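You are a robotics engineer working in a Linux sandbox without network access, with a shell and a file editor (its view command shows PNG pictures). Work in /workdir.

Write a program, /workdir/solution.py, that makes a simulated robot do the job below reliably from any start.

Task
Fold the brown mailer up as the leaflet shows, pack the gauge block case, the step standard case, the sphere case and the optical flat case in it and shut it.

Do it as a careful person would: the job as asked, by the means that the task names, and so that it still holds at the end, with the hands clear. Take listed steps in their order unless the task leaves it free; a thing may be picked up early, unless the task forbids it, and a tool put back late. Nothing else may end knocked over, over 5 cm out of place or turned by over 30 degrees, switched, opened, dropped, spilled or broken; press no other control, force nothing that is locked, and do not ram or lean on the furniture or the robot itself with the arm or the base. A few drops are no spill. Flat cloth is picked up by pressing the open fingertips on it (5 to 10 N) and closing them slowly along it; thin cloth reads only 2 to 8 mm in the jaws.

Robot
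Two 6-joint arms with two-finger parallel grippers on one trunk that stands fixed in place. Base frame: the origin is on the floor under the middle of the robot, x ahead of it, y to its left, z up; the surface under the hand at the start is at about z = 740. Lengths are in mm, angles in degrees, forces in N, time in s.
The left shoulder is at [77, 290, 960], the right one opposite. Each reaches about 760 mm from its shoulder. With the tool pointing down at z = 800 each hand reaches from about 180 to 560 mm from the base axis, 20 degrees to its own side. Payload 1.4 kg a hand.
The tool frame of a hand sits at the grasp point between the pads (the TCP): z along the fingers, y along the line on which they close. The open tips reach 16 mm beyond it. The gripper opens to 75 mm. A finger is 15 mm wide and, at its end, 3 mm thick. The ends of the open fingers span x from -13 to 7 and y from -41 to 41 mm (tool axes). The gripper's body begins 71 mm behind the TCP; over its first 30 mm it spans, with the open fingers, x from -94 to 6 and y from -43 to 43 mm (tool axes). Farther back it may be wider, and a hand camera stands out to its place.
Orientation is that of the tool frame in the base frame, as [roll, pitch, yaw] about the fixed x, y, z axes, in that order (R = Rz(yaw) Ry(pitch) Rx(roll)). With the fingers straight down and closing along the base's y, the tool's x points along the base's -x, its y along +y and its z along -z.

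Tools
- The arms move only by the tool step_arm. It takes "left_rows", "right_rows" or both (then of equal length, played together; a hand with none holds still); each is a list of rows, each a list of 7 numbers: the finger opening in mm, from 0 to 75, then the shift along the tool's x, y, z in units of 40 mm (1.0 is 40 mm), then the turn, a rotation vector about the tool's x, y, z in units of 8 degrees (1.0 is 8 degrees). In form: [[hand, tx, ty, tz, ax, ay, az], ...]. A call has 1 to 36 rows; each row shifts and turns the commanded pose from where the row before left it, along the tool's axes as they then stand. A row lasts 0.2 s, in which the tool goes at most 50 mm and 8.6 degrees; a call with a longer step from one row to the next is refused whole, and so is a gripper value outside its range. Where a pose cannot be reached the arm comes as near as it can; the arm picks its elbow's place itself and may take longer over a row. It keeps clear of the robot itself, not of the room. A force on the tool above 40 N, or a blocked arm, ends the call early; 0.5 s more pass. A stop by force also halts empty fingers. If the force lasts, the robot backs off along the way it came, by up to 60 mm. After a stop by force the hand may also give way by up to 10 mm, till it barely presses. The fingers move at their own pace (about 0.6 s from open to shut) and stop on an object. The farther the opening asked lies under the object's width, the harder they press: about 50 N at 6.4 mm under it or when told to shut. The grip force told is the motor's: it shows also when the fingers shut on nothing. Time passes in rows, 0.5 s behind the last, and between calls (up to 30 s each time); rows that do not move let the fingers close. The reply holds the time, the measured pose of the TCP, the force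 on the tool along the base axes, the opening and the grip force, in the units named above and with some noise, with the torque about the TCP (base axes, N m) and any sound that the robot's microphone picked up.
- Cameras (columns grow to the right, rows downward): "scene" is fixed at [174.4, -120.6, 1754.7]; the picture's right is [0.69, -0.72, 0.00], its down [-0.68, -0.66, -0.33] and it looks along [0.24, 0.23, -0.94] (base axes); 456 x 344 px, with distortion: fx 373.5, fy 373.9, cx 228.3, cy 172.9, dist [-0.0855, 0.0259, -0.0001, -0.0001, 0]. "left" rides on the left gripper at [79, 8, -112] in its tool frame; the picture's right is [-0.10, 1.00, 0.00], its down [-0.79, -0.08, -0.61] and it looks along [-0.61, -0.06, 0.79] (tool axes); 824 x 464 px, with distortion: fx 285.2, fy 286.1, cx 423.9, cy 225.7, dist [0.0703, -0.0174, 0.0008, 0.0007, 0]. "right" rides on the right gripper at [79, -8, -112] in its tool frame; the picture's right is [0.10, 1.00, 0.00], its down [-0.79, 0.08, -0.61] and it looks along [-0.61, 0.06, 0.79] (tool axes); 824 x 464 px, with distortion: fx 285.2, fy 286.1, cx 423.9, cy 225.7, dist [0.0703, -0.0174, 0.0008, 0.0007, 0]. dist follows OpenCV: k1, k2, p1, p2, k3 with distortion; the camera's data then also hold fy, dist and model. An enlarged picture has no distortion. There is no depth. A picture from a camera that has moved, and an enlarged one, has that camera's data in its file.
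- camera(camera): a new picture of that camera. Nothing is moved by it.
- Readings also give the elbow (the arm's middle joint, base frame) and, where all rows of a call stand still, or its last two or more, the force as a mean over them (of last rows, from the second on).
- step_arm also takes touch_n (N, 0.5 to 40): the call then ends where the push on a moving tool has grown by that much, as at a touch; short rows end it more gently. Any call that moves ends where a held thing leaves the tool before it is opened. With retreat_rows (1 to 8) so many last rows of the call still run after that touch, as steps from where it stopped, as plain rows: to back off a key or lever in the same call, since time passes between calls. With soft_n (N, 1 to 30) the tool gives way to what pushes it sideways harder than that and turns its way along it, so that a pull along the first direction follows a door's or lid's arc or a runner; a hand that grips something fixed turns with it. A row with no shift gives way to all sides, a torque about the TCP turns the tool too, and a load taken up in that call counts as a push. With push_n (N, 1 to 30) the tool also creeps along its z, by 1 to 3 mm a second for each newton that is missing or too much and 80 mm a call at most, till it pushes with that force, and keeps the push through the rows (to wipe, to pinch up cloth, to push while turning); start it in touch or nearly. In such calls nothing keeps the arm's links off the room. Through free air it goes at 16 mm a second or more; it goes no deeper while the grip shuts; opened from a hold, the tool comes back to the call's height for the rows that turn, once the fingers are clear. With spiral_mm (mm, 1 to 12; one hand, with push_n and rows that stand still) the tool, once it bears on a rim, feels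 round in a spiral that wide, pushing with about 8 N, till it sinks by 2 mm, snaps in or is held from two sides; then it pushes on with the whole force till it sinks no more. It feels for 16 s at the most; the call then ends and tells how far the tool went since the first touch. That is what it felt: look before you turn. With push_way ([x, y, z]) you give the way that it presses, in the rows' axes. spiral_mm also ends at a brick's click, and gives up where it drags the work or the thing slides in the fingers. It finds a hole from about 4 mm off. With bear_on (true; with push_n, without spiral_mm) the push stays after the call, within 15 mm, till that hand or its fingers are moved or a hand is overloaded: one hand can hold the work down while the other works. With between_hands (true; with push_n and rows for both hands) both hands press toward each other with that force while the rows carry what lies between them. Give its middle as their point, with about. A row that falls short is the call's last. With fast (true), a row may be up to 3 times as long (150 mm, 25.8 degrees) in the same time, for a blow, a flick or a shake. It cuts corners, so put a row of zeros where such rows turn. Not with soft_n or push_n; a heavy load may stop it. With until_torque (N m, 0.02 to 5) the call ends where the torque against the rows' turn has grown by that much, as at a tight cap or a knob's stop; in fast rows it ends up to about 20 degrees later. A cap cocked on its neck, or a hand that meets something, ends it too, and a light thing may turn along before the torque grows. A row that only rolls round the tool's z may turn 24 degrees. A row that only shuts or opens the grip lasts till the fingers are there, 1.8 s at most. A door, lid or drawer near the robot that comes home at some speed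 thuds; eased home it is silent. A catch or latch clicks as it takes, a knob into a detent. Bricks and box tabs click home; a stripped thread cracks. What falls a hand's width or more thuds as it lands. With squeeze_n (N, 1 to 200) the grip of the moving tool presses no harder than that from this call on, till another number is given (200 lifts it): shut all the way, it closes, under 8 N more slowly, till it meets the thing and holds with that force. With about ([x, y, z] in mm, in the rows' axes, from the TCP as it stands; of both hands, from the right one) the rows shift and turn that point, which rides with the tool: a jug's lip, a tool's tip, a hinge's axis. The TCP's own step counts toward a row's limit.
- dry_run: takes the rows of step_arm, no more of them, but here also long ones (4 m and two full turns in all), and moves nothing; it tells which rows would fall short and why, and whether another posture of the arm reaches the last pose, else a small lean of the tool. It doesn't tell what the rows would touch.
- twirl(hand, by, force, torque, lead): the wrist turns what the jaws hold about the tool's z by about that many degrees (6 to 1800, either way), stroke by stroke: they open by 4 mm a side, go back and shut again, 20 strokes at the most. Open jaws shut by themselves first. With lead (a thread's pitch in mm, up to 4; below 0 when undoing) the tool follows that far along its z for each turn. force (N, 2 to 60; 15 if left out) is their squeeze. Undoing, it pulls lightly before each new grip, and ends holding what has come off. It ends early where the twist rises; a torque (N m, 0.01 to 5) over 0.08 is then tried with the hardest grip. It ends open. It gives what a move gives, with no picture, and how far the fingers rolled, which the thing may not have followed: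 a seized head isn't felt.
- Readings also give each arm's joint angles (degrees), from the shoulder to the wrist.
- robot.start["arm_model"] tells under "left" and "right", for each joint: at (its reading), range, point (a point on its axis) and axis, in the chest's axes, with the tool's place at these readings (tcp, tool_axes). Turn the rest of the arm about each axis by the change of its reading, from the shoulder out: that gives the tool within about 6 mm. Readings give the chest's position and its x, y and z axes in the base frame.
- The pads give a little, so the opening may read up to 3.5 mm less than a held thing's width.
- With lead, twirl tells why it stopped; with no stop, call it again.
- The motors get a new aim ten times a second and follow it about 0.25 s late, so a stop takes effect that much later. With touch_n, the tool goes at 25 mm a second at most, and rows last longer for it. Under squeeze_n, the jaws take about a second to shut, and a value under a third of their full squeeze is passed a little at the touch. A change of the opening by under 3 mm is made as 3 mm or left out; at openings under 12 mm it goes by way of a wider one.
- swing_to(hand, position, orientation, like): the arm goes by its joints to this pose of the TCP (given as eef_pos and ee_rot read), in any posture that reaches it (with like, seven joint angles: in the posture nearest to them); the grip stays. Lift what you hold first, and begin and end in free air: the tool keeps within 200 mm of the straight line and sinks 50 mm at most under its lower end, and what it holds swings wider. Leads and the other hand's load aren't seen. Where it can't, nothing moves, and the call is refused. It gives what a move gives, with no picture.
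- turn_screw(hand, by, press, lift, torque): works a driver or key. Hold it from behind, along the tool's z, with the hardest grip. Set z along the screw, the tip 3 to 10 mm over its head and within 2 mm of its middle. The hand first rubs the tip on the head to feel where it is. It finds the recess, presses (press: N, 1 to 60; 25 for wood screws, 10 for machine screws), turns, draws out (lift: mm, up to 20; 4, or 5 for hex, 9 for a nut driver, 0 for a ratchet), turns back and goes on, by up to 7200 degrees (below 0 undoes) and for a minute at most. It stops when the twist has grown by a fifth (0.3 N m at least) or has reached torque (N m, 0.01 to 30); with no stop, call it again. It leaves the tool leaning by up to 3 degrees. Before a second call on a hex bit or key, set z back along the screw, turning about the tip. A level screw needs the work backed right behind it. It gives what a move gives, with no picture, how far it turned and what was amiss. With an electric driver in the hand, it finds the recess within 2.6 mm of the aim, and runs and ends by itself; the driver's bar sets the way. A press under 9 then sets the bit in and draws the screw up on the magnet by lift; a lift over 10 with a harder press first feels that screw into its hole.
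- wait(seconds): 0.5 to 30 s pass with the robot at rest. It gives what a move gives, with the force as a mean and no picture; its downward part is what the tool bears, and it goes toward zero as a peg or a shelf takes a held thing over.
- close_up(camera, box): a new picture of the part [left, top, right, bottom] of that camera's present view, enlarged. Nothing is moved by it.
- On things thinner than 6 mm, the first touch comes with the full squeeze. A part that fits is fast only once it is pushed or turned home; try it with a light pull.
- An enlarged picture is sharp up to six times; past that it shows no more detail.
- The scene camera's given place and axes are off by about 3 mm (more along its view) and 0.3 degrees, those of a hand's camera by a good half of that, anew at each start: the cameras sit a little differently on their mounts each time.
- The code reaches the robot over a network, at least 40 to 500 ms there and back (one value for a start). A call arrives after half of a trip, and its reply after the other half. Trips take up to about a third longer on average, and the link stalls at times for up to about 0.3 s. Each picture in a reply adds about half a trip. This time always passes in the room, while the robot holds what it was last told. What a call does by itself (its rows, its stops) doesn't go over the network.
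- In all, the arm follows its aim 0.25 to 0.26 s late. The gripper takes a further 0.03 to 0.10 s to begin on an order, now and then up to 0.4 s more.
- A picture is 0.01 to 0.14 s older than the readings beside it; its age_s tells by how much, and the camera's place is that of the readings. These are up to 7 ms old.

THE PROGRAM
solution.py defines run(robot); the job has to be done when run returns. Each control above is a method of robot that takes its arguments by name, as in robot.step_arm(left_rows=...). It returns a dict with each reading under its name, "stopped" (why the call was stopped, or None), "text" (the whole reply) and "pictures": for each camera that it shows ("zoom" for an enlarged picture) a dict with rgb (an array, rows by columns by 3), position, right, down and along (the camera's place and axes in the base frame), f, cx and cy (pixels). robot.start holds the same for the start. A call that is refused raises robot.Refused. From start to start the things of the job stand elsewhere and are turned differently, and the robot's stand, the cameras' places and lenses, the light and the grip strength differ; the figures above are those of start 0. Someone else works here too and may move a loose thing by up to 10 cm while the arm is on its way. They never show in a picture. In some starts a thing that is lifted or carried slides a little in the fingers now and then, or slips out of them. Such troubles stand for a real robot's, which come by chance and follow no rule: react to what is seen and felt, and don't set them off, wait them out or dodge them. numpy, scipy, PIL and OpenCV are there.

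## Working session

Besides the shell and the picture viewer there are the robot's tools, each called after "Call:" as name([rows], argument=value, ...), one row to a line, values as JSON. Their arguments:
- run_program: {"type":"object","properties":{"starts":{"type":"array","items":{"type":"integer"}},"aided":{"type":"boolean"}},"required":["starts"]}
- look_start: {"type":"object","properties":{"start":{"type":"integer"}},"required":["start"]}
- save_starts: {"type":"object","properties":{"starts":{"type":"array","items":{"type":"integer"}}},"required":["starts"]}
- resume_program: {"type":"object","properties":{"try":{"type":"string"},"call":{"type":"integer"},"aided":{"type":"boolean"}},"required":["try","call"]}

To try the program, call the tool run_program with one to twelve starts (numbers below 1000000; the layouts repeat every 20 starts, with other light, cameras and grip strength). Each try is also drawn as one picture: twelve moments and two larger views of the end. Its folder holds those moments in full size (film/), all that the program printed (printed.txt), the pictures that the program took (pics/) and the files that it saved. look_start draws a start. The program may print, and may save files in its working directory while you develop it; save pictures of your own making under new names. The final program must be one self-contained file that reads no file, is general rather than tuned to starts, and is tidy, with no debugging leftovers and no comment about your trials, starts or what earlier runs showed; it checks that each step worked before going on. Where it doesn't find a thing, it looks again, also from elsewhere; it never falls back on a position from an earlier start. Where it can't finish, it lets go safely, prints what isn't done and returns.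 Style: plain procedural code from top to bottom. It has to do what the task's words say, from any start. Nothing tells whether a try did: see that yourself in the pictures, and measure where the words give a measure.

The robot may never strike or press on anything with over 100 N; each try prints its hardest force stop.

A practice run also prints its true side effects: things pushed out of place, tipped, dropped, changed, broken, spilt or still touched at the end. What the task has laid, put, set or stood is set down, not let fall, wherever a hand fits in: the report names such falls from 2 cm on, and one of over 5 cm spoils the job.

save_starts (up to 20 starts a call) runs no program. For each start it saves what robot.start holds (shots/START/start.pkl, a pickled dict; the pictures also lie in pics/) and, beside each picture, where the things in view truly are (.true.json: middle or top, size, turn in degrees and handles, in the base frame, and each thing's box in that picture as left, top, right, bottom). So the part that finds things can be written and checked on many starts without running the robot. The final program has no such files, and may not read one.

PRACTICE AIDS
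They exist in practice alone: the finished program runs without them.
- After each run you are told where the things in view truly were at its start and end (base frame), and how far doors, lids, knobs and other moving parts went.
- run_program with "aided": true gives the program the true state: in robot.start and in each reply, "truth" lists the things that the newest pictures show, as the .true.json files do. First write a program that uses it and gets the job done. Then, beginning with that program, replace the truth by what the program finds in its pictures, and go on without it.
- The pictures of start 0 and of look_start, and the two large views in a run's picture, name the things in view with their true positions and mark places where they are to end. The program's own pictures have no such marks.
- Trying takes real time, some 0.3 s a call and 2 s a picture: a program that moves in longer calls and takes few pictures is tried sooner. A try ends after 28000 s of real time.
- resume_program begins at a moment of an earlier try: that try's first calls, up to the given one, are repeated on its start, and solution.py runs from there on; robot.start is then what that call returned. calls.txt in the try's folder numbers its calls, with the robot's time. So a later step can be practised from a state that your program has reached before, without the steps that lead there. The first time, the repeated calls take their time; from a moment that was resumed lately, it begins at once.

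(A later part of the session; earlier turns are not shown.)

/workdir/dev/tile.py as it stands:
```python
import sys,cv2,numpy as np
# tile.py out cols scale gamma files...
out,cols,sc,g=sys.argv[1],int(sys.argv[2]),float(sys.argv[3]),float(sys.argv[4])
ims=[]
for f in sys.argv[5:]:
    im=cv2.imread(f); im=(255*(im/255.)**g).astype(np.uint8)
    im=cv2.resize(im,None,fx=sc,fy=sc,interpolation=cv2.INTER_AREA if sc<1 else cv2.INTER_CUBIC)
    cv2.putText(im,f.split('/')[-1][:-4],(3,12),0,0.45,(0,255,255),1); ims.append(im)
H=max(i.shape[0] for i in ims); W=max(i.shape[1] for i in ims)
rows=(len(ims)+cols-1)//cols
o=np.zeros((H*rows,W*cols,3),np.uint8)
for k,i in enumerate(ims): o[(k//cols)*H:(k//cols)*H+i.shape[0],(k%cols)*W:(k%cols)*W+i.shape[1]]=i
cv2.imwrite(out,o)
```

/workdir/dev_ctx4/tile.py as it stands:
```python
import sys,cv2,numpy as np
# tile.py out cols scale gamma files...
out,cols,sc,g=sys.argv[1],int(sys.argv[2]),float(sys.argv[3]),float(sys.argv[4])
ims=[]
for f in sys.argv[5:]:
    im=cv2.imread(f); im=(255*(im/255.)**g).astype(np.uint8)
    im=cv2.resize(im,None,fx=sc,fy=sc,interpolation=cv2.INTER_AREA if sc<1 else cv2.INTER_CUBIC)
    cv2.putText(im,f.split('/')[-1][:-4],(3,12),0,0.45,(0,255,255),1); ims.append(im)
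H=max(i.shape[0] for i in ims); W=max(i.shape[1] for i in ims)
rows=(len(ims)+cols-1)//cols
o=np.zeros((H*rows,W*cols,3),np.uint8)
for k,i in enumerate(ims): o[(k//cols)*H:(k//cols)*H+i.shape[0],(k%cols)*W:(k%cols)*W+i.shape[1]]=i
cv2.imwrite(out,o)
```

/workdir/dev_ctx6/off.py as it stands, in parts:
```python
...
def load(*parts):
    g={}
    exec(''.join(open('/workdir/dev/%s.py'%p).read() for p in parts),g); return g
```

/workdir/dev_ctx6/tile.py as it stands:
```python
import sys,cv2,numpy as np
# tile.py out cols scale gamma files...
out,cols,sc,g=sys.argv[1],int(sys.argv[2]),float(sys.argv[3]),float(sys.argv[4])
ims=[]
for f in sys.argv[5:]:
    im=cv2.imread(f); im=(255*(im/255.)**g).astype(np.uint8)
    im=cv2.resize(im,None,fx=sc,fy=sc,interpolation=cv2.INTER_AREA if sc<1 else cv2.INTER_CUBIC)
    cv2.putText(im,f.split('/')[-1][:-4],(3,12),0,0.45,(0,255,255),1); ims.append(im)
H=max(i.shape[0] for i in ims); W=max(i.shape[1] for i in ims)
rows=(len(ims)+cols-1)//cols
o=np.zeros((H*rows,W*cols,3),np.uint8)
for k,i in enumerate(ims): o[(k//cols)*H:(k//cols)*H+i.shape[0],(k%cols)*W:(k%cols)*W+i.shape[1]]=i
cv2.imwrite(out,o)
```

View /workdir/pics/t.png

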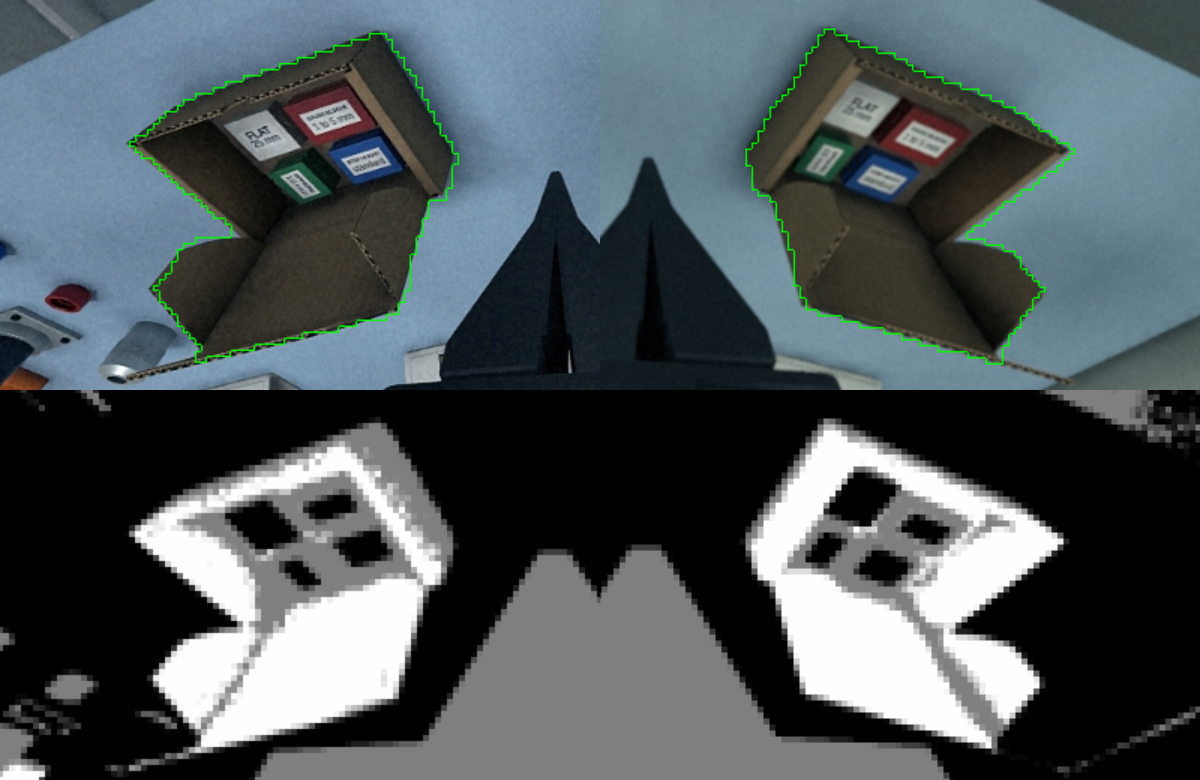

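```bash
cd /workdir; cat dev/p5.py; sed -n '/===== 10/,$p' runs/075_start9/log.txt | cut -c1-220 | head -40
```

```text
# ---------------------------------------------------------------- the map of the table

def cells_within(points):
    mask = np.zeros(MAP_X.shape, np.uint8)
    fill_hull(mask, (np.asarray(points)[:, 1::-1] - (MAP_Y[0, 0], MAP_X[0, 0])) / CELL)
    return mask


def grown(mask, by):
    return cv2.dilate(mask, cv2.getStructuringElement(cv2.MORPH_ELLIPSE, (2 * int(by / CELL) + 1,) * 2))


def case_cells(name):
    return cells_within(carry(job.cases[name], case_corners(name)))


def mailer_cells(M):
    points = placed(frames_of(M, job.angles), OUTLINE, OUTLINE_OWNER)
    return np.max([cells_within(points[OUTLINE_OWNER == k]) for k in range(len(NAMES))], 0)


def best_spot(views, name):
    """The pose of a case that the views bear out best, or None."""
    found = [(T, fit) for view in views for T, fit in spot_case(view, name)
             if fit > 0.6 and all(apart(T, wrong)[0] > 20 for wrong in job.mistaken.get(name, []))]
    support = [sum(fit - 0.55 for other, fit in found if apart(other, T)[0] < 15) + own / 2 for T, own in found]
    return found[np.argmax(support)][0] if found and max(support) > 0.48 else None


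def view_table():
    """Looks the table over from both sides: finds the cases, and maps where it is bare and where other things stand."""
    views = []
    for hand in HANDS:
        job.arms[hand].grip = 0
    for x, y, pitch in ((290, 240, -3), (400, 350, 10), (470, 190, 15)):
        move({hand: [pose([x, SIGN[hand] * y, 985], attitude(0, pitch))] * 2 for hand in HANDS}, step=40)
        views += [look(hand) for hand in HANDS]
    job.cases = {name: T for name in CASES if name not in job.packed and (T := best_spot(views, name)) is not None}
    bare = np.any([bare_table(view) for view in views], 0).astype(np.uint8)
    bare = cv2.morphologyEx(bare, cv2.MORPH_OPEN, np.ones((3, 3)))
    top = cells_within(np.c_[MAP_X[bare > 0], MAP_Y[bare > 0]])
    job.free = top & (bare | grown(np.max([mailer_cells(job.M), *map(case_cells, job.cases)], 0), 20))
    things = cv2.morphologyEx(top & ~job.free & 1, cv2.MORPH_OPEN, np.ones((5, 5)))
    job.clearance = cv2.distanceTransform(1 - things, cv2.DIST_L2, 5) * CELL


def find_case(name):
    """Looks for a case all over the table, if need be from other places."""
    view_table()
    for x, y, yaw in ((330, 400, -40), (460, 220, 0), (330, 120, 30), (260, 330, -90)):
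        for hand in HANDS:
            if name not in job.cases:
                move({hand: [pose([x, SIGN[hand] * y, 990], attitude(SIGN[hand] * yaw, 10))] * 2}, step=40)
                T = best_spot([look(hand)], name)
                move({hand: parked(hand)}, step=40)
                if T is not None:
                    job.cases[name] = T
    if name not in job.cases:
        raise Unfinished(f'the {name} was not found')


# ---------------------------------------------------------------- handling the cases

HAND_RIM = np.array([(x, s * y, z) for s in (1, 0, -1) for x, y, z in
                     ((0, 42, 16), (-50, 50, -35), (-94, 54, -62), (-44, 54, -62), (6, 54, -62), (50, 12, -118), (98, 22, -105))])


def turn_about_up(yaw):
    return pose((0, 0, 0), turn(UP, yaw))


def grip_on_case(yaw, pitch):
    """The tool's pose in a case's frame."""
    return turn_about_up(yaw) @ tool_at((2 - pitch / 5, 0, 6), attitude(0, pitch), HEEL)


def width_across(name, yaw):
    return CASE_WIDTH if yaw % 180 else CASES[name].length


def finger_room(name, T, yaw):
    """How far the open fingertips stay from the other cases."""
    spread = min(width_across(name, yaw) + 18, 75) / 2 + 4
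    tips = carry(T @ turn_about_up(yaw), [(x, y, 0) for x in (-20, 0, 15) for y in (-spread, spread)])
    gaps = [np.linalg.norm(np.maximum(np.abs(carry(invert(place), tips)[:, :2]) - case_corners(other)[-1, :2], 0), axis=1).min()
            for other, place in job.cases.items() if other != name]
    return min(gaps, default=100)


def hand_room(T):
    """How far the low parts of a hand stay from the other things on the table and from the standing parts of the mailer."""
    points = carry(T, HAND_RIM)
    cells = (points[points[:, 2] < TABLE + 110, 1::-1] - (MAP_Y[0, 0], MAP_X[0, 0])) / CELL
    card = placed(frames_of(job.M, job.angles), OUTLINE, OUTLINE_OWNER)
    gaps = np.linalg.norm(card[card[:, 2] > TABLE + 20, None, :2] - points[:, :2], axis=2)
    return min(sample(job.clearance, cells[None]).min(), gaps.min(initial=100))


def strain(name, place, hand, yaw, pitch):
    """How badly a grip suits a case at a place: zero where the arm reaches it easily and the hand is clear of all."""
    T = place @ grip_on_case(yaw, pitch)
    reach = min(ease(hand, T), ease(hand, shifted(T, 100 * UP)))
    return (max(18 - reach, 0) + max(-3 * reach, 0) + 3 * max(6 - finger_room(name, place, yaw), 0)
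            + max(25 - hand_room(T), 0))


def pick_case(name, hand, yaw, pitch):
    """Takes a case after a last look at it. Gives the tool's pose in the case's frame, or None if it was not there."""
    arm, width, grip, start = job.arms[hand], width_across(name, yaw), grip_on_case(yaw, pitch), job.cases[name]
    arm.grip = 75
    high = shifted(start @ grip, 170 * UP)
    move({hand: [high, *[shifted(start @ grip, 90 * UP)] * 2]}, step=40)
    T, fit = fit_case(look(hand), name, lambda x: moved(start, x), [(0, 0, 0), (0, 0, 25), (0, 0, -25)], (4, 4, 8))
    if fit > 0.6 and apart(T, start)[0] < 25 and apart(T, start)[1] < 40:
        job.cases[name] = T
        arm.grip = min(width + 18, 75)
        move({hand: [shifted(T @ grip, height * UP) for height in (45, 25)]})
        settle(hand)
        move({hand: [T @ grip] * 2}, step=6)
        settle(hand, within=2)
        set_grip(hand, 0, squeeze_n=35)
        if width - 5 < job.reply[hand + '_opening'] < width + 3:
            return invert(T) @ where(hand)
        set_grip(hand, min(width + 18, 75), squeeze_n=200)
    else:
        job.mistaken[name] = [*job.mistaken.get(name, [])[-1:], start]
    move({hand: high})
    return None


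def holds_case(hand):
    return job.reply[hand + '_opening'] > CASE_WIDTH - 6


def carry_case(hand, stops):
    """Takes the case in a hand through the stops. Tells whether it stayed in the fingers."""
    for stop in stops:
        if not move({hand: stop}, step=20) and holds_case(hand):
            move({hand: stop}, step=20)
        if not holds_case(hand):
            set_grip(hand, 75, squeeze_n=200)
            lift(hand, by=max(0, TABLE + 170 - job.arms[hand].aim[2, 3]))
            return False
    return True


def put_case(name, hand, grip, goal, height):
    """Carries a case at a height to the goal and sets it down. Tells whether it got there in the fingers."""
    there, width = goal @ grip, job.reply[hand + '_opening']
    if not carry_case(hand, [[shifted(there, height * UP)] * 2]):
        return False
    view, now = look(hand), where(hand)
    T, fit = fit_case(view, name, lambda x: nudge(now, np.array([x[0], 0, x[1], 0, 0, 0])) @ invert(grip), [(0, 0)], (3, 3))
    if fit > 0.3:
        there = goal @ invert(T) @ now
    move({hand: shifted(there, min(height, 70) * UP)})
    settle(hand)
    move({hand: shifted(there, 10 * UP)}, step=10)
    settle(hand, within=1.5)
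    move({hand: [there, (there, -3 * UP, TIP), (there, -3 * UP, TIP)]}, step=4)
    seated = holds_case(hand) and apart(where(hand), there)[0] < 14
    move({hand: (there, -1.5 * UP, TIP)})
    set_grip(hand, min(width + 8, 75), squeeze_n=200)
    move({hand: shifted(there, 40 * UP)}, step=10)
    move({hand: shifted(there, 110 * UP)})
    job.cases[name] = goal
    return seated


# ---------------------------------------------------------------- making room

def sliding_area():
    """The cells that the mailer and the hand on it pass over on the way to the first work place."""
    return grown(np.max([mailer_cells(blend(job.M, WALL_PLACES['back'][0], s)) for s in np.linspace(0, 1.1, 8)], 0), 20)


def folding_area():
    """The cells that the mailer covers while it is folded, and those that the hands come low over."""
    parts = [cells_within(carry(BOX_PLACE, [(u, v, 0) for u in us for v in (-half, half)]))
             for us, half in (((-220, 105), 350), ((-220, 400), 180))]
    return np.max([*parts, *[grown(mailer_cells(place), 20) for place in WALL_PLACES['front']]], 0)


def packing_grips(name):
    case = CASES[name]
    return [(case.hand, yaw, case.pitch) for yaw in ((0, 90, 180, 270) if case.length == CASE_WIDTH else (0, 180))]


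def free_places(name, area):
    """The places outside the area that have room for a case and the fingers, the handiest first."""
    case, free = CASES[name], job.free.copy()
    for other in job.cases:
        if other != name:
            free &= 1 - grown(case_cells(other), 5)
    size = np.array([CASE_WIDTH, case.length]) / 2
    fits = [cv2.erode(mask, np.ones(2 * np.ceil((size + margin) / CELL).astype(int) + 1, np.uint8), borderValue=0)
            for mask, margin in ((free, (5, 15)), (1 - area, (0, 0)))]
    places = np.c_[MAP_X[fits[0] & fits[1] > 0], MAP_Y[fits[0] & fits[1] > 0]]
    handy, picked = np.array([530, SIGN[case.hand] * 200]), []
    for place in places[np.argsort(np.linalg.norm((places - handy) * (1.5, 1), axis=1))]:
        if len(picked) < 25 and all(np.abs(place - other).max() > 12 for other in picked):
            picked.append(place)
    return [on_table(*place, 0) for place in picked]


def plan_move(name, area):
    """How to move a case out of an area: the strain, the grip and the goal. At the goal it can be taken for packing."""
    grips = [(hand, yaw, pitch) for hand in HANDS for yaw in (0, 90, 180, 270) for pitch in (0, 12, 25, 38)
             if SIGN[hand] * job.cases[name][1, 3] > -80]
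    picks = sorted((strain(name, job.cases[name], *grip) + 2 * bool(grip[1] % 180), grip) for grip in grips)[:6]
    best = (np.inf, None, None)
    for rank, goal in enumerate(free_places(name, area)):
        cost = rank / 5 + strain(name, goal, *packing_grips(name)[0])
        for effort, (hand, yaw, pitch) in picks:
            for turned in {-yaw, -yaw + 90, -yaw - 90} if yaw % 180 else {-yaw}:
                if cost + effort < best[0] and (turned % 180 == 0 or CASES[name].length == CASE_WIDTH):
                    place = goal @ turn_about_up(turned)
                    total = cost + effort + strain(name, place, hand, yaw, pitch)
                    if total < best[0]:
                        best = (total, (hand, yaw, pitch), place)
    return best


def move_case(name, areas):
    """Takes a case out of the first of the areas, or where that is too hard, out of the next."""
    for _ in range(5):
        if name not in job.cases:
            find_case(name)
        plans = [plan_move(name, area) for area in areas]
        _, (effort, grip, goal) = min(enumerate(plans), key=lambda plan: plan[1][0] + 12 * plan[0])
        if effort > 60:
            raise Unfinished(f'there is no room for the {name} to wait')
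        hand, held = grip[0], pick_case(name, *grip)
        if held is not None and carry_case(hand, [shifted(job.arms[hand].aim, 36 * UP)]) and put_case(name, hand, held, goal, 36):
            return
        find_case(name)
    raise Unfinished(f'the {name} could not be moved aside')


def lies_in(name, area):
    if name not in job.cases:
        find_case(name)
    return (case_cells(name) & area).any()


def clear_the_way():
    """Moves the cases that lie where the mailer has to slide."""
    view_table()
    area = sliding_area()
    for name in CASES:
        if lies_in(name, area):
            move_case(name, [area | folding_area(), area])
    survey()


def make_room():
    """Moves the cases out of the way of the folding, to where they can be taken for packing."""
    view_table()
    area = folding_area() | grown(mailer_cells(job.M), 10)
    for name in CASES:
        if lies_in(name, area) or min(strain(name, job.cases[name], *grip) for grip in packing_grips(name)) > 5:
            move_case(name, [area])
    survey()


# ---------------------------------------------------------------- packing

def seat_of(name):
    return job.M @ pose((CASES[name].u, CASES[name].v, THICK))


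def in_box(T):
    u, v, _ = carry(invert(job.M), T[:3, 3])
    return abs(u) < 45 and abs(v) < 70


def put_in_box(name, hand, yaw, held):
    """Carries a case round the lid's wing and over the side wall, and sets it down in its seat."""
    def over(u, v, w):
        return job.M @ pose((u, v, w)) @ turn_about_up(-yaw) @ held

    case, side = CASES[name], SIGN[hand] * 215
    u, v, _ = carry(invert(job.M), job.cases[name][:3, 3])
    if not carry_case(hand, [[shifted(job.arms[hand].aim, 36 * UP), over(u, max(v, side, key=abs), 36), over(case.u - 15, side, 36)]]):
        return False
    if not glance(OTHER[hand]):
        survey(hands=(OTHER[hand],))
    return (carry_case(hand, [[over(case.u - 15, side, 60), over(case.u - 15, side * 0.75, 80), over(case.u - 15, case.v, 80)]])
            and put_case(name, hand, held, seat_of(name) @ turn_about_up(-yaw), 77))


def pack_case(name):
    for _ in range(7):
        bring_to(BOX_PLACE, 12)
        if name not in job.cases:
            find_case(name)
        if in_box(job.cases[name]):
            job.packed[name] = invert(job.M) @ job.cases.pop(name)
            return
        effort, (hand, yaw, pitch) = min((strain(name, job.cases[name], *grip), grip) for grip in packing_grips(name))
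        if effort > 15:
            move_case(name, [grown(mailer_cells(job.M), 90)])
        else:
            held = pick_case(name, hand, yaw, pitch)
            if held is None or not put_in_box(name, hand, yaw, held):
                del job.cases[name]
        survey()
    raise Unfinished(f'the {name} could not be packed')
===== 10 packing the gauge block case call 582
STOPPED 583 stopped in row 10 (left hand): the force on the tool passed its limit at 40 N (the readings are from after the stop); the commanded pose is now the measured one
#583 pick_case l(34,479,177) e(0,0,0) F(-0,1,1) o74.5 
#584 CASE gauge  pick_case [460.7 480.8 740. ] 31 tilt 0 q 0.76 ([460.0, 476.0, 750.0], 31.0, 0)
#585 pick_case l(41,480,39) e(7,-10,7) F(-1,6,-3) o74.1 
#589 pick_case l(37,481,18) e(3,-9,10) F(3,9,-10) o74.1 
#593 pick_case grip l 0.0 ga(467,487,10,32)
#594 pick_case grip l 73.7 ga(462,494,10,31)
#595 pick_case l(17,472,149) e(-17,-16,-29) F(-0,6,4) o74.1 
#596 survey l(-33,224,192) e(4,10,-13) F(0,1,-0) o0.0 r(-20,-215,206) e(3,1,1) F(0,-0,0) o0.0 
#600 FIT (412.7,-5.8,-1.9) true(411,-12,-2) dis 0.000 back=90~0 front=90~0 0.3s
#601 view_table l(-132,242,228) e(0,1,-1) F(-1,0,0) o0.0 r(-117,-238,230) e(-1,-0,1) F(-0,-1,0) o0.0 
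#604 view_table l(-21,356,229) e(1,0,-0) F(-1,0,0) o0.0 r(2,-345,230) e(0,-0,1) F(1,-1,1) o0.0 
#607 view_table l(54,197,230) e(-1,-1,0) F(-3,-0,-0) o0.0 r(68,-180,228) e(0,2,-1) F(1,-0,-0) o0.0 
#610 pick_case l(44,480,111) e(9,-27,13) F(0,8,-6) o74.5 
#611 CASE gauge  pick_case [460.9 502.4 740. ] 32 tilt 0 q 0.75 ([462.0, 494.0, 750.0], 31.0, 0)
#612 pick_case l(47,479,45) e(13,-32,13) F(3,12,-6) o74.1 
#613 pick_case l(48,479,22) e(14,-32,14) F(1,11,-8) o74.1 
#614 pick_case grip l 0.0 ga(469,490,10,34)
#615 pick_case grip l 73.7 ga(464,498,10,33)
#616 pick_case l(21,470,158) e(-14,-37,-20) F(1,7,5) o74.1 
#617 survey l(-38,213,205) e(-0,-1,0) F(1,-0,1) o0.0 r(-23,-216,204) e(-0,0,-1) F(-1,0,-0) o0.0 
#619 FIT (413.6,-6.7,-1.9) true(411,-12,-2) dis 0.001 back=90~0 front=90~0 0.3s
#620 view_table l(-133,242,230) e(-1,-0,1) F(0,0,0) o0.0 r(-118,-236,229) e(-1,1,-0) F(-1,1,0) o0.0 
#623 view_table l(-23,356,229) e(-1,0,-1) F(0,1,0) o0.0 r(-0,-343,229) e(-1,0,0) F(-0,0,0) o0.0 
#626 view_table l(53,198,229) e(-1,-1,-1) F(-0,0,-1) o0.0 r(66,-181,229) e(-0,0,-0) F(-3,-0,-2) o0.0 
#629 pick_case l(45,480,116) e(9,-32,19) F(2,12,-7) o74.1 
#630 CASE gauge  pick_case [463.2 506.2 740. ] 34 tilt 0 q 0.74 ([464.0, 498.0, 750.0], 33.0, 0)
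#631 pick_case l(46,479,47) e(11,-37,15) F(3,13,-7) o74.1 
#632 pick_case l(47,479,23) e(13,-37,15) F(3,12,-8) o73.7 
#633 pick_case grip l 0.0 ga(473,493,10,39)
#634 pick_case grip l 74.1 ga(469,498,10,39)
#635 pick_case l(21,469,156) e(-15,-43,-21) F(1,8,6) o74.5 
#636 survey l(-36,213,206) e(1,-1,1) F(0,-0,1) o0.0 r(-23,-216,204) e(-0,0,-1) F(-0,-1,0) o0.0 
#638 FIT (413.6,-7.1,-1.9) true(411,-12,-2) dis 0.000 back=90~0 front=90~0 0.2s
#639 view_table l(-132,242,230) e(1,-1,1) F(-1,0,-1) o0.0 r(-118,-237,230) e(-1,0,1) F(-1,-1,-0) o0.0 
#642 view_table l(-21,357,230) e(1,0,1) F(3,0,1) o0.0 r(2,-342,230) e(1,1,1) F(-1,0,-1) o0.0 
#645 view_table l(54,199,229) e(-0,0,-0) F(-1,1,-1) o0.0 r(66,-180,230) e(-0,1,1) F(1,1,-0) o0.0 
STOPPED 648 stopped in row 11 (left hand): the force on the tool passed its limit at 40 N (the readings are from after the stop); the commanded pose is now the measured one
#648 pick_case l(46,474,159) e(0,0,0) F(0,-1,0) o74.9 
```

```bash
cd /workdir; cat dev/p3.py; sed -n '/===== 1 /,/===== 3/p' runs/075_start9/log.txt | cut -c1-200 | grep -v -E 'hold|lift|survey' | head -70; head -3 runs/075_start9/log.txt | cut -c1-250
```

```text
# ---------------------------------------------------------------- finding the cases

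CASE_WIDTH = 36.0
CASES = {   # in the order of packing: the size, the hand that packs it, its place in the mailer and the tool's pitch there
    'step standard case': SimpleNamespace(length=50.0, height=18.0, hand='left', u=25, v=27, pitch=40),
    'sphere case': SimpleNamespace(length=36.0, height=24.0, hand='right', u=25, v=-33, pitch=40),
    'gauge block case': SimpleNamespace(length=58.0, height=20.0, hand='left', u=-17, v=27, pitch=20),
    'optical flat case': SimpleNamespace(length=42.0, height=18.0, hand='right', u=-17, v=-36, pitch=20)}
CELL = 5.0
MAP_X, MAP_Y = np.meshgrid(np.arange(100, 850, CELL), np.arange(-700, 700, CELL), indexing='ij')


def case_corners(name):
    """The frame of a case lies under its middle, with y along its length."""
    case = CASES[name]
    return np.array([(x * CASE_WIDTH / 2, y * case.length / 2, z) for z in (0, case.height) for x in (-1, 1) for y in (-1, 1)])


def case_colours(view, name):
    """Where a view shows the colour of a case, and where it shows the white of a label."""
    warm, green, light = view.warm, view.green, view.light
    white = (warm > 0.09) & (warm < 0.47) & (np.abs(green) < 0.15) & (light > 0.25)
    own = {'gauge block case': (green < -0.15) & (warm > -0.2), 'step standard case': (warm < -0.38) & (green < 0.25),
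           'sphere case': green > 0.2 - 0.1 * np.minimum(warm, 0), 'optical flat case': white}[name]
    return own & (light > 0.1), white


def fit_case(view, name, pose_at, starts, steps):
    """Lays a case's outline on its colour, from each of the starts. Gives its pose and how well it fits, up to 1."""
    own, white = case_colours(view, name)
    corners, inward = case_corners(name), invert(view.C)
    middle = carry(inward @ pose_at(starts[0]), corners.mean(0))
    zoom, centre = middle[2] / view.picture['f'] * 1.4, to_pixels(view.picture, middle)
    grid = (np.stack(np.meshgrid(np.arange(200), np.arange(200)), -1) - 100) / zoom + centre
    inside = ((grid > 0) & (grid < own.shape[::-1])).all(-1)
    own, white, other, ground = [sample(mask.astype(np.float32), grid) * inside for mask in (
        own, white, ~own & ~white & (view.light > 0), view.card | (view.warm < 0.09) & (np.abs(view.green) < 0.14) & (view.light > 0.3))]

    def cover(x, points):
        mask = np.zeros((200, 200), np.uint8)
        fill_hull(mask, (to_pixels(view.picture, carry(inward @ pose_at(x), points)) - centre) * zoom + 100)
        return mask

    evidence, label = own - other, corners[4:] * (0.55, 0.55, 1)
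    x, _ = max((climb(lambda x: cv2.mean(evidence * cover(x, corners) + (white - 1) * cover(x, label))[0], x, steps, 4)
                for x in starts), key=lambda found: found[1])
    body = cover(x, corners)
    around = cv2.dilate(body, np.ones((17, 17), np.uint8)) - cv2.dilate(body, np.ones((5, 5), np.uint8))
    filled = cv2.morphologyEx(np.maximum(own, white), cv2.MORPH_CLOSE, np.ones((7, 7), np.uint8))
    light = sample(view.light, grid)
    ink, paper = np.percentile(light[cover(x, label) > 0], (10, 80)) if cover(x, label).any() and around.any() else (0, 0)
    if paper == 0:
        return pose_at(x), 0
    return pose_at(x), min(cv2.mean(filled, body)[0], cv2.mean(own, body)[0] / 0.4, cv2.mean(white, cover(x, label))[0] ** 2,
                           cv2.mean(ground, around)[0] + 0.3, 1 - cv2.mean(own, around)[0], 4.5 * (1 - ink / paper),
                           paper / max(np.percentile(light[around > 0], 70), 0.1) - 0.42)


def spot_case(view, name):
    """The poses at which a view may show a case, each with how well it fits."""
    own = cv2.morphologyEx(case_colours(view, name)[0].astype(np.uint8), cv2.MORPH_OPEN, np.ones((3, 3), np.uint8))
    _, _, stats, centres = cv2.connectedComponentsWithStats(cv2.morphologyEx(own, cv2.MORPH_CLOSE, np.ones((5, 5), np.uint8)))
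    found, picture = [], view.picture
    lens = np.array([[picture['f'], 0, picture['cx']], [0, picture['fy'], picture['cy']], [0, 0, 1]])
    for area, centre in zip(stats[1:, 4], centres[1:]):
        ray = view.C[:3, :3] @ np.r_[cv2.undistortPoints(centre[None], lens, np.array(picture['dist'], float)).ravel(), 1]
        depth = (TABLE + CASES[name].height / 2 - view.C[2, 3]) / min(ray[2], -0.01)
        x, y, _ = view.C[:3, 3] + depth * ray
        if 150 < x < 800 and abs(y) < 600 and unit(ray)[2] < -0.5 and 400 < area * (depth / picture['f']) ** 2 < 6000:
            found.append(fit_case(view, name, lambda p: on_table(*p), [(x, y, yaw) for yaw in (0, 45, 90, 135)], (4, 4, 12)))
    return found


def bare_table(view):
    """The cells of the map that a view shows as bare table top."""
    X = carry(invert(view.C), np.stack([MAP_X, MAP_Y, np.full_like(MAP_X, TABLE)], -1))
    pixels = to_pixels(view.picture, X)
    contrast = cv2.morphologyEx(np.log(view.light + 0.05), cv2.MORPH_GRADIENT, np.ones((5, 5)))
    table = (view.warm > -0.2) & (view.warm < 0.08) & (np.abs(view.green) < 0.08) & (view.light > 0.55) & (contrast < 0.12)
    inside = (np.hypot(X[..., 0], X[..., 1]) < 1.7 * X[..., 2]) & ((pixels > 0) & (pixels < table.shape[::-1])).all(-1)
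    return inside & (sample(table.astype(np.float32), pixels) > 0.5)
===== 1 bringing the mailer into reach call 44
#45 view_table l(-161,113,228) e(0,0,-1) F(0,-1,-0) o0.0 r(-203,-365,228) e(-1,1,-1) F(-0,-0,-1) o0.0 
#48 view_table l(-39,213,229) e(0,-0,-0) F(1,1,1) o0.0 r(-98,-484,228) e(-0,1,-1) F(-0,1,0) o0.0 
#51 view_table l(18,48,229) e(-1,0,-1) F(1,-1,1) o0.0 r(-14,-331,230) e(-1,0,0) F(0,0,0) o0.0 
#54 pick_case l(-91,192,95) e(0,1,-2) F(2,0,-0) o74.5 
#55 CASE step s pick_case [347.5 328.8 740. ] -24 tilt 0 q 0.73 ([346.0, 323.0, 749.0], -25.0, 0)
#56 pick_case l(-92,194,31) e(-0,-0,-1) F(-0,-0,-1) o67.6 
#57 pick_case l(-92,194,6) e(0,0,-1) F(1,1,-0) o67.6 
#58 pick_case grip l 49.0 
#59 carry_case l(-91,194,42) e(1,-0,-1) F(0,-0,1) o49.0 st(349,322,45,-25)
#60 carry_case l(99,188,40) e(-1,2,-1) F(1,-1,0) o49.0 st(538,333,43,-1)
#61 CASE step s put_case [546.3 337.  767.7] 0 tilt 0 q 0.64 ([538.0, 333.0, 783.0], -1.0, 0)
#62 put_case l(90,188,44) e(-3,2,-4) F(-2,-0,-0) o49.0 st(529,332,46,-1 t1)
#64 put_case l(93,185,23) e(0,-2,1) F(3,-1,-1) o49.0 st(532,331,26,-1)
#67 put_case l(89,187,7) e(-4,0,-5) F(-0,0,-3) o49.0 st(528,330,9,-1 t1)
#68 put_case l(89,187,7) e(-4,0,-6) F(3,-1,-0) o49.0 
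#69 put_case grip l 57.4 
#70 put_case l(94,185,51) e(1,-1,-1) F(1,-0,0) o57.4 
#71 put_case l(93,185,120) e(0,-2,-2) F(-4,-0,-0) o57.4 
#74 FIT (458.0,141.3,4.9) true(457,136,5) dis 0.002 0.4s
#81 drag l(-120,29,-0) e(3,12,-3) F(0,-0,-6) o69.9 r(-147,-342,-3) e(-5,-2,-6) F(0,1,-2) o69.9 M(388,6,2,10)
#85 FIT (390.5,9.2,10.3) true(389,4,10) dis 0.001 0.2s
#92 drag l(-25,156,1) e(2,3,-2) F(1,0,-8) o69.9 r(-89,-205,-0) e(-4,-2,-3) F(-1,0,-5) o70.3 M(355,-23,2,5)
#96 FIT (356.4,-17.9,4.7) true(355,-23,5) dis 0.002 0.2s
#105 drag l(-4,181,1) e(-0,5,-2) F(2,0,-10) o70.3 r(-25,-184,-0) e(-3,-1,-3) F(0,-1,-5) o69.9 M(350,-25,2,3)
#109 FIT (350.8,-19.4,3.0) true(350,-25,3) dis 0.002 0.4s
#110 find_blank l(-40,322,228) e(-1,0,-1) F(1,1,1) o0.0 r(-70,-277,230) e(-0,0,1) F(-1,-0,-1) o0.0 
CALIB [0.3 0.6 0.8 0.6 1.2 0.8 1.3 1.2 0.1 1.4] e [-0.1 -0.3  0.1 -1.4  0.3 -0.5  0.3 -0.8  1.8 -0.1 -0.2  0.3  1.  -3.6 -2.2  0.2  1.1  0.2] seat [1.5 0.6]
CALIB [0.7 1.3 1.  1.1 1.2 0.7 0.7 1.  0.6 0.7 1.7] e [-0.2 -0.4  0.2  1.2 -0.9 -3.3 -1.3 -0.2  1.9  0.  -0.3 -0.7 -9.9 -6.9 -0.3 -0.2  0.9  0.1] seat [ 1.1 -0.3]
#155 find_blank l(-41,322,229) e(-2,-0,-0) F(1,0,0) o0.0 
#156 FIT (349.4,-19.2,3.1) true(350,-25,3) dis 0.001 0.2s
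===== 2 making room call 156
#157 view_table l(-53,262,228) e(-1,-0,-1) F(1,0,0) o0.0 r(-78,-215,230) e(-0,2,0) F(1,-0,0) o0.0 
#160 view_table l(65,366,228) e(-1,-0,-0) F(0,1,0) o0.0 r(30,-332,228) e(0,0,0) F(-0,0,-0) o0.0 
#163 view_table l(129,203,229) e(-1,0,1) F(-1,-0,-0) o0.0 r(109,-175,229) e(-1,2,0) F(0,-0,-0) o0.0 
#166 pick_case l(197,344,100) e(1,1,4) F(0,0,-1) o74.9 
#167 CASE step s pick_case [529.9 334.6 740. ] 0 tilt 0 q 0.76 ([528.0, 330.0, 749.0], -1.0, 0)
#168 pick_case l(196,345,32) e(-1,1,1) F(-0,-0,-1) o68.0 
#171 pick_case l(198,345,7) e(1,1,1) F(-0,-1,-0) o68.0 
#172 pick_case grip l 49.0 
#173 carry_case l(196,344,39) e(-1,0,-3) F(-3,1,1) o49.0 st(528,330,42,0)
#174 carry_case l(201,220,40) e(0,0,-1) F(1,1,-0) o49.0 st(539,207,44,-1)
#175 CASE step s put_case [544.9 210.1 770.5] -0 tilt 0 q 0.74 ([539.0, 207.0, 784.0], -1.0, 0)
#176 put_case l(196,221,40) e(-0,1,-5) F(-2,0,0) o49.0 st(534,208,43,0 t1)
#178 put_case l(197,220,23) e(1,-0,3) F(4,0,0) o49.0 st(535,207,27,-1)
#181 put_case l(198,222,7) e(-3,2,-4) F(-1,0,-3) o49.0 st(531,208,9,-1 t1)
#182 put_case l(198,222,7) e(-3,2,-4) F(0,-1,-0) o49.0 
#183 put_case grip l 57.4 
#184 put_case l(202,220,51) e(1,-0,-0) F(-0,0,0) o57.4 
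#185 put_case l(200,223,119) e(-1,2,-2) F(2,-1,0) o57.4 
#186 pick_case r(173,-260,95) e(-1,1,-1) F(-1,1,-0) o74.9 
#187 CASE sphere pick_case [ 538.7 -269.6  740. ] -3 tilt 0 q 0.84 ([537.0, -274.0, 752.0], -4.0, 0)
#188 pick_case r(173,-257,33) e(-1,3,2) F(2,0,-1) o54.0 
#190 pick_case r(173,-261,6) e(-1,-1,0) F(0,0,-1) o54.0 
#191 pick_case grip r 35.3 sp(537,-276,12,-4)
#192 carry_case r(173,-261,40) e(-1,-1,-2) F(-1,1,1) o35.3 sp(537,-276,48,-4)
#193 carry_case r(191,-213,38) e(-0,-1,-1) F(2,-0,0) o35.3 sp(554,-229,47,-1)
#194 CASE sphere put_case [ 560.2 -221.1  768.7] -0 tilt 0 q 0.58 ([554.0, -229.0, 787.0], -1.0, 0)
#195 put_case r(184,-214,41) e(-3,-2,-4) F(-4,-0,1) o35.3 sp(545,-230,48,-1 t1)
#198 put_case r(187,-213,21) e(1,-1,2) F(-0,0,0) o35.3 sp(549,-228,30,0 t1)
#201 put_case r(187,-211,4) e(-4,1,-6) F(4,0,-2) o35.3 sp(544,-227,12,0 t1)
#202 put_case r(187,-212,5) e(-4,1,-5) F(1,0,-1) o35.3 
#203 put_case grip r 43.3 sp(545,-225,12,2)
#204 put_case r(191,-212,50) e(-0,0,0) F(2,-0,0) o43.3 
#205 put_case r(192,-212,122) e(1,0,2) F(1,-0,1) o43.3 
#206 pick_case r(104,-228,99) e(0,1,1) F(0,-0,-0) o74.9 
#207 CASE optica pick_case [ 465.5 -242.6  740. ] 109 tilt 0 q 0.88 ([463.0, -247.0, 749.0], -70.0, 0)
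#208 pick_case r(104,-230,34) e(1,0,1) F(1,1,-2) o60.0 
#211 pick_case r(103,-231,9) e(-1,-1,1) F(0,1,-0) o60.0 
#212 pick_case grip r 41.0 
===== 0 finding the mailer call 0
#1 find_blank l(300,301,968) e(-0,1,-1) F(0,-0,1) o0.0 r(299,-301,969) e(-1,-1,-0) F(-0,-0,-0) o0.0 M(457,136,1,5) ga(460,476,10,31) op(463,-247,9,-70) sp(537,-274,12,-4) st(346,323,9,-25)
#4 FIT (459.4,141.0,4.8) true(457,136,5) dis 0.000 0.2s
```

```bash
cd /workdir; python3 dev/tile.py pics/t.png 2 1.5 1 runs/075_start9/film/00_*.png runs/075_start9/film/09_*.png runs/075_start9/film/10_*.png runs/075_start9/pics/584_left.png; ls runs/075_start9/film; python3 - <<'E'
import json,glob
for s in range(20):
    f=glob.glob('/workdir/shots/%d/pics/*scene*.true.json'%s)
    if not f: continue
    T=json.load(open(f[0])); T=T if isinstance(T,list) else T.get('things',T)
    print(s,[(t['name'][:2],[round(x) for x in t['centre'][:2]]) for t in T if t['name'].endswith('case')])
E
```

```text
00_0s.png
01_34s.png
02_91s.png
03_136s.png
04_209s.png
05_292s.png
06_452s.png
07_621s.png
08_779s.png
09_914s.png
10_1126s.png
11_1261s.png
0 [('ga', [297, 298]), ('st', [411, 315]), ('sp', [566, -237]), ('op', [372, -298])]
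1 [('ga', [347, 321]), ('st', [446, 356]), ('sp', [340, -231]), ('op', [547, -231])]
2 [('ga', [345, 267]), ('st', [524, 384]), ('sp', [443, -165]), ('op', [645, -184])]
3 [('ga', [659, 395]), ('st', [413, 425]), ('sp', [526, -109]), ('op', [415, -254])]
4 [('ga', [371, 354]), ('st', [445, 391]), ('sp', [321, -342]), ('op', [535, -208])]
5 [('ga', [394, 355]), ('st', [292, 260]), ('sp', [601, -185]), ('op', [516, -161])]
6 [('ga', [381, 365]), ('st', [498, 205]), ('sp', [339, -367]), ('op', [455, -236])]
7 [('ga', [275, 268]), ('st', [410, 301]), ('sp', [494, -179]), ('op', [297, -245])]
8 [('ga', [273, 300]), ('st', [441, 192]), ('sp', [314, -247]), ('op', [588, -173])]
9 [('ga', [460, 476]), ('st', [346, 323]), ('sp', [537, -274]), ('op', [463, -247])]
10 [('ga', [631, 236]), ('st', [306, 332]), ('sp', [413, -259]), ('op', [300, -187])]
11 [('ga', [376, 284]), ('st', [340, 383]), ('sp', [507, -243]), ('op', [337, -289])]
12 [('ga', [500, 249]), ('st', [277, 364]), ('sp', [554, -237]), ('op', [434, -262])]
13 [('ga', [660, 283]), ('st', [594, 370]), ('sp', [527, -215]), ('op', [548, -144])]
14 [('ga', [487, 339]), ('st', [396, 322]), ('sp', [484, -133]), ('op', [408, -203])]
15 [('ga', [491, 397]), ('st', [605, 333]), ('sp', [564, -347]), ('op', [535, -230])]
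16 [('ga', [475, 403]), ('st', [320, 354]), ('sp', [535, -164]), ('op', [372, -219])]
17 [('ga', [590, 280]), ('st', [491, 400]), ('sp', [268, -329]), ('op', [379, -175])]
18 [('ga', [359, 322]), ('st', [520, 373]), ('sp', [363, -320]), ('op', [338, -235])]
19 [('ga', [338, 291]), ('st', [512, 287]), ('sp', [336, -367]), ('op', [591, -293])][ WARN:0@0.103] global loadsave.cpp:275 findDecoder imread_('runs/075_start9/pics/584_left.png'): can't open/read file: check file path/integrity
Traceback (most recent call last):
  File "/workdir/dev/tile.py", line 6, in <module>
    im=cv2.imread(f); im=(255*(im/255.)**g).astype(np.uint8)
                               ~~^~~~~
TypeError: unsupported operand type(s) for /: 'NoneType' and 'float'
```

```bash
cd /workdir; ls runs/075_start9/pics | tail -8; python3 dev/tile.py pics/t.png 2 1.5 1 runs/075_start9/film/00_*.png runs/075_start9/film/09_*.png runs/075_start9/film/10_*.png runs/075_start9/film/11_*.png; grep -n '^58[0-9] ' runs/075_start9/calls.txt | cut -c1-200
```

```text
769_right.json
769_right.png
771_left.json
771_left.png
781_left.json
781_left.png
782_right.json
782_right.png
580:580 1061.3 s step_arm
581:581 1061.4 s camera
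582:582 1061.5 s camera
583:583 1064.7 s step_arm
584:584 1064.7 s camera
585:585 1066.8 s step_arm
586:586 1067.6 s step_arm
587:587 1068.3 s step_arm
588:588 1069.1 s step_arm
589:589 1070.9 s step_arm
```

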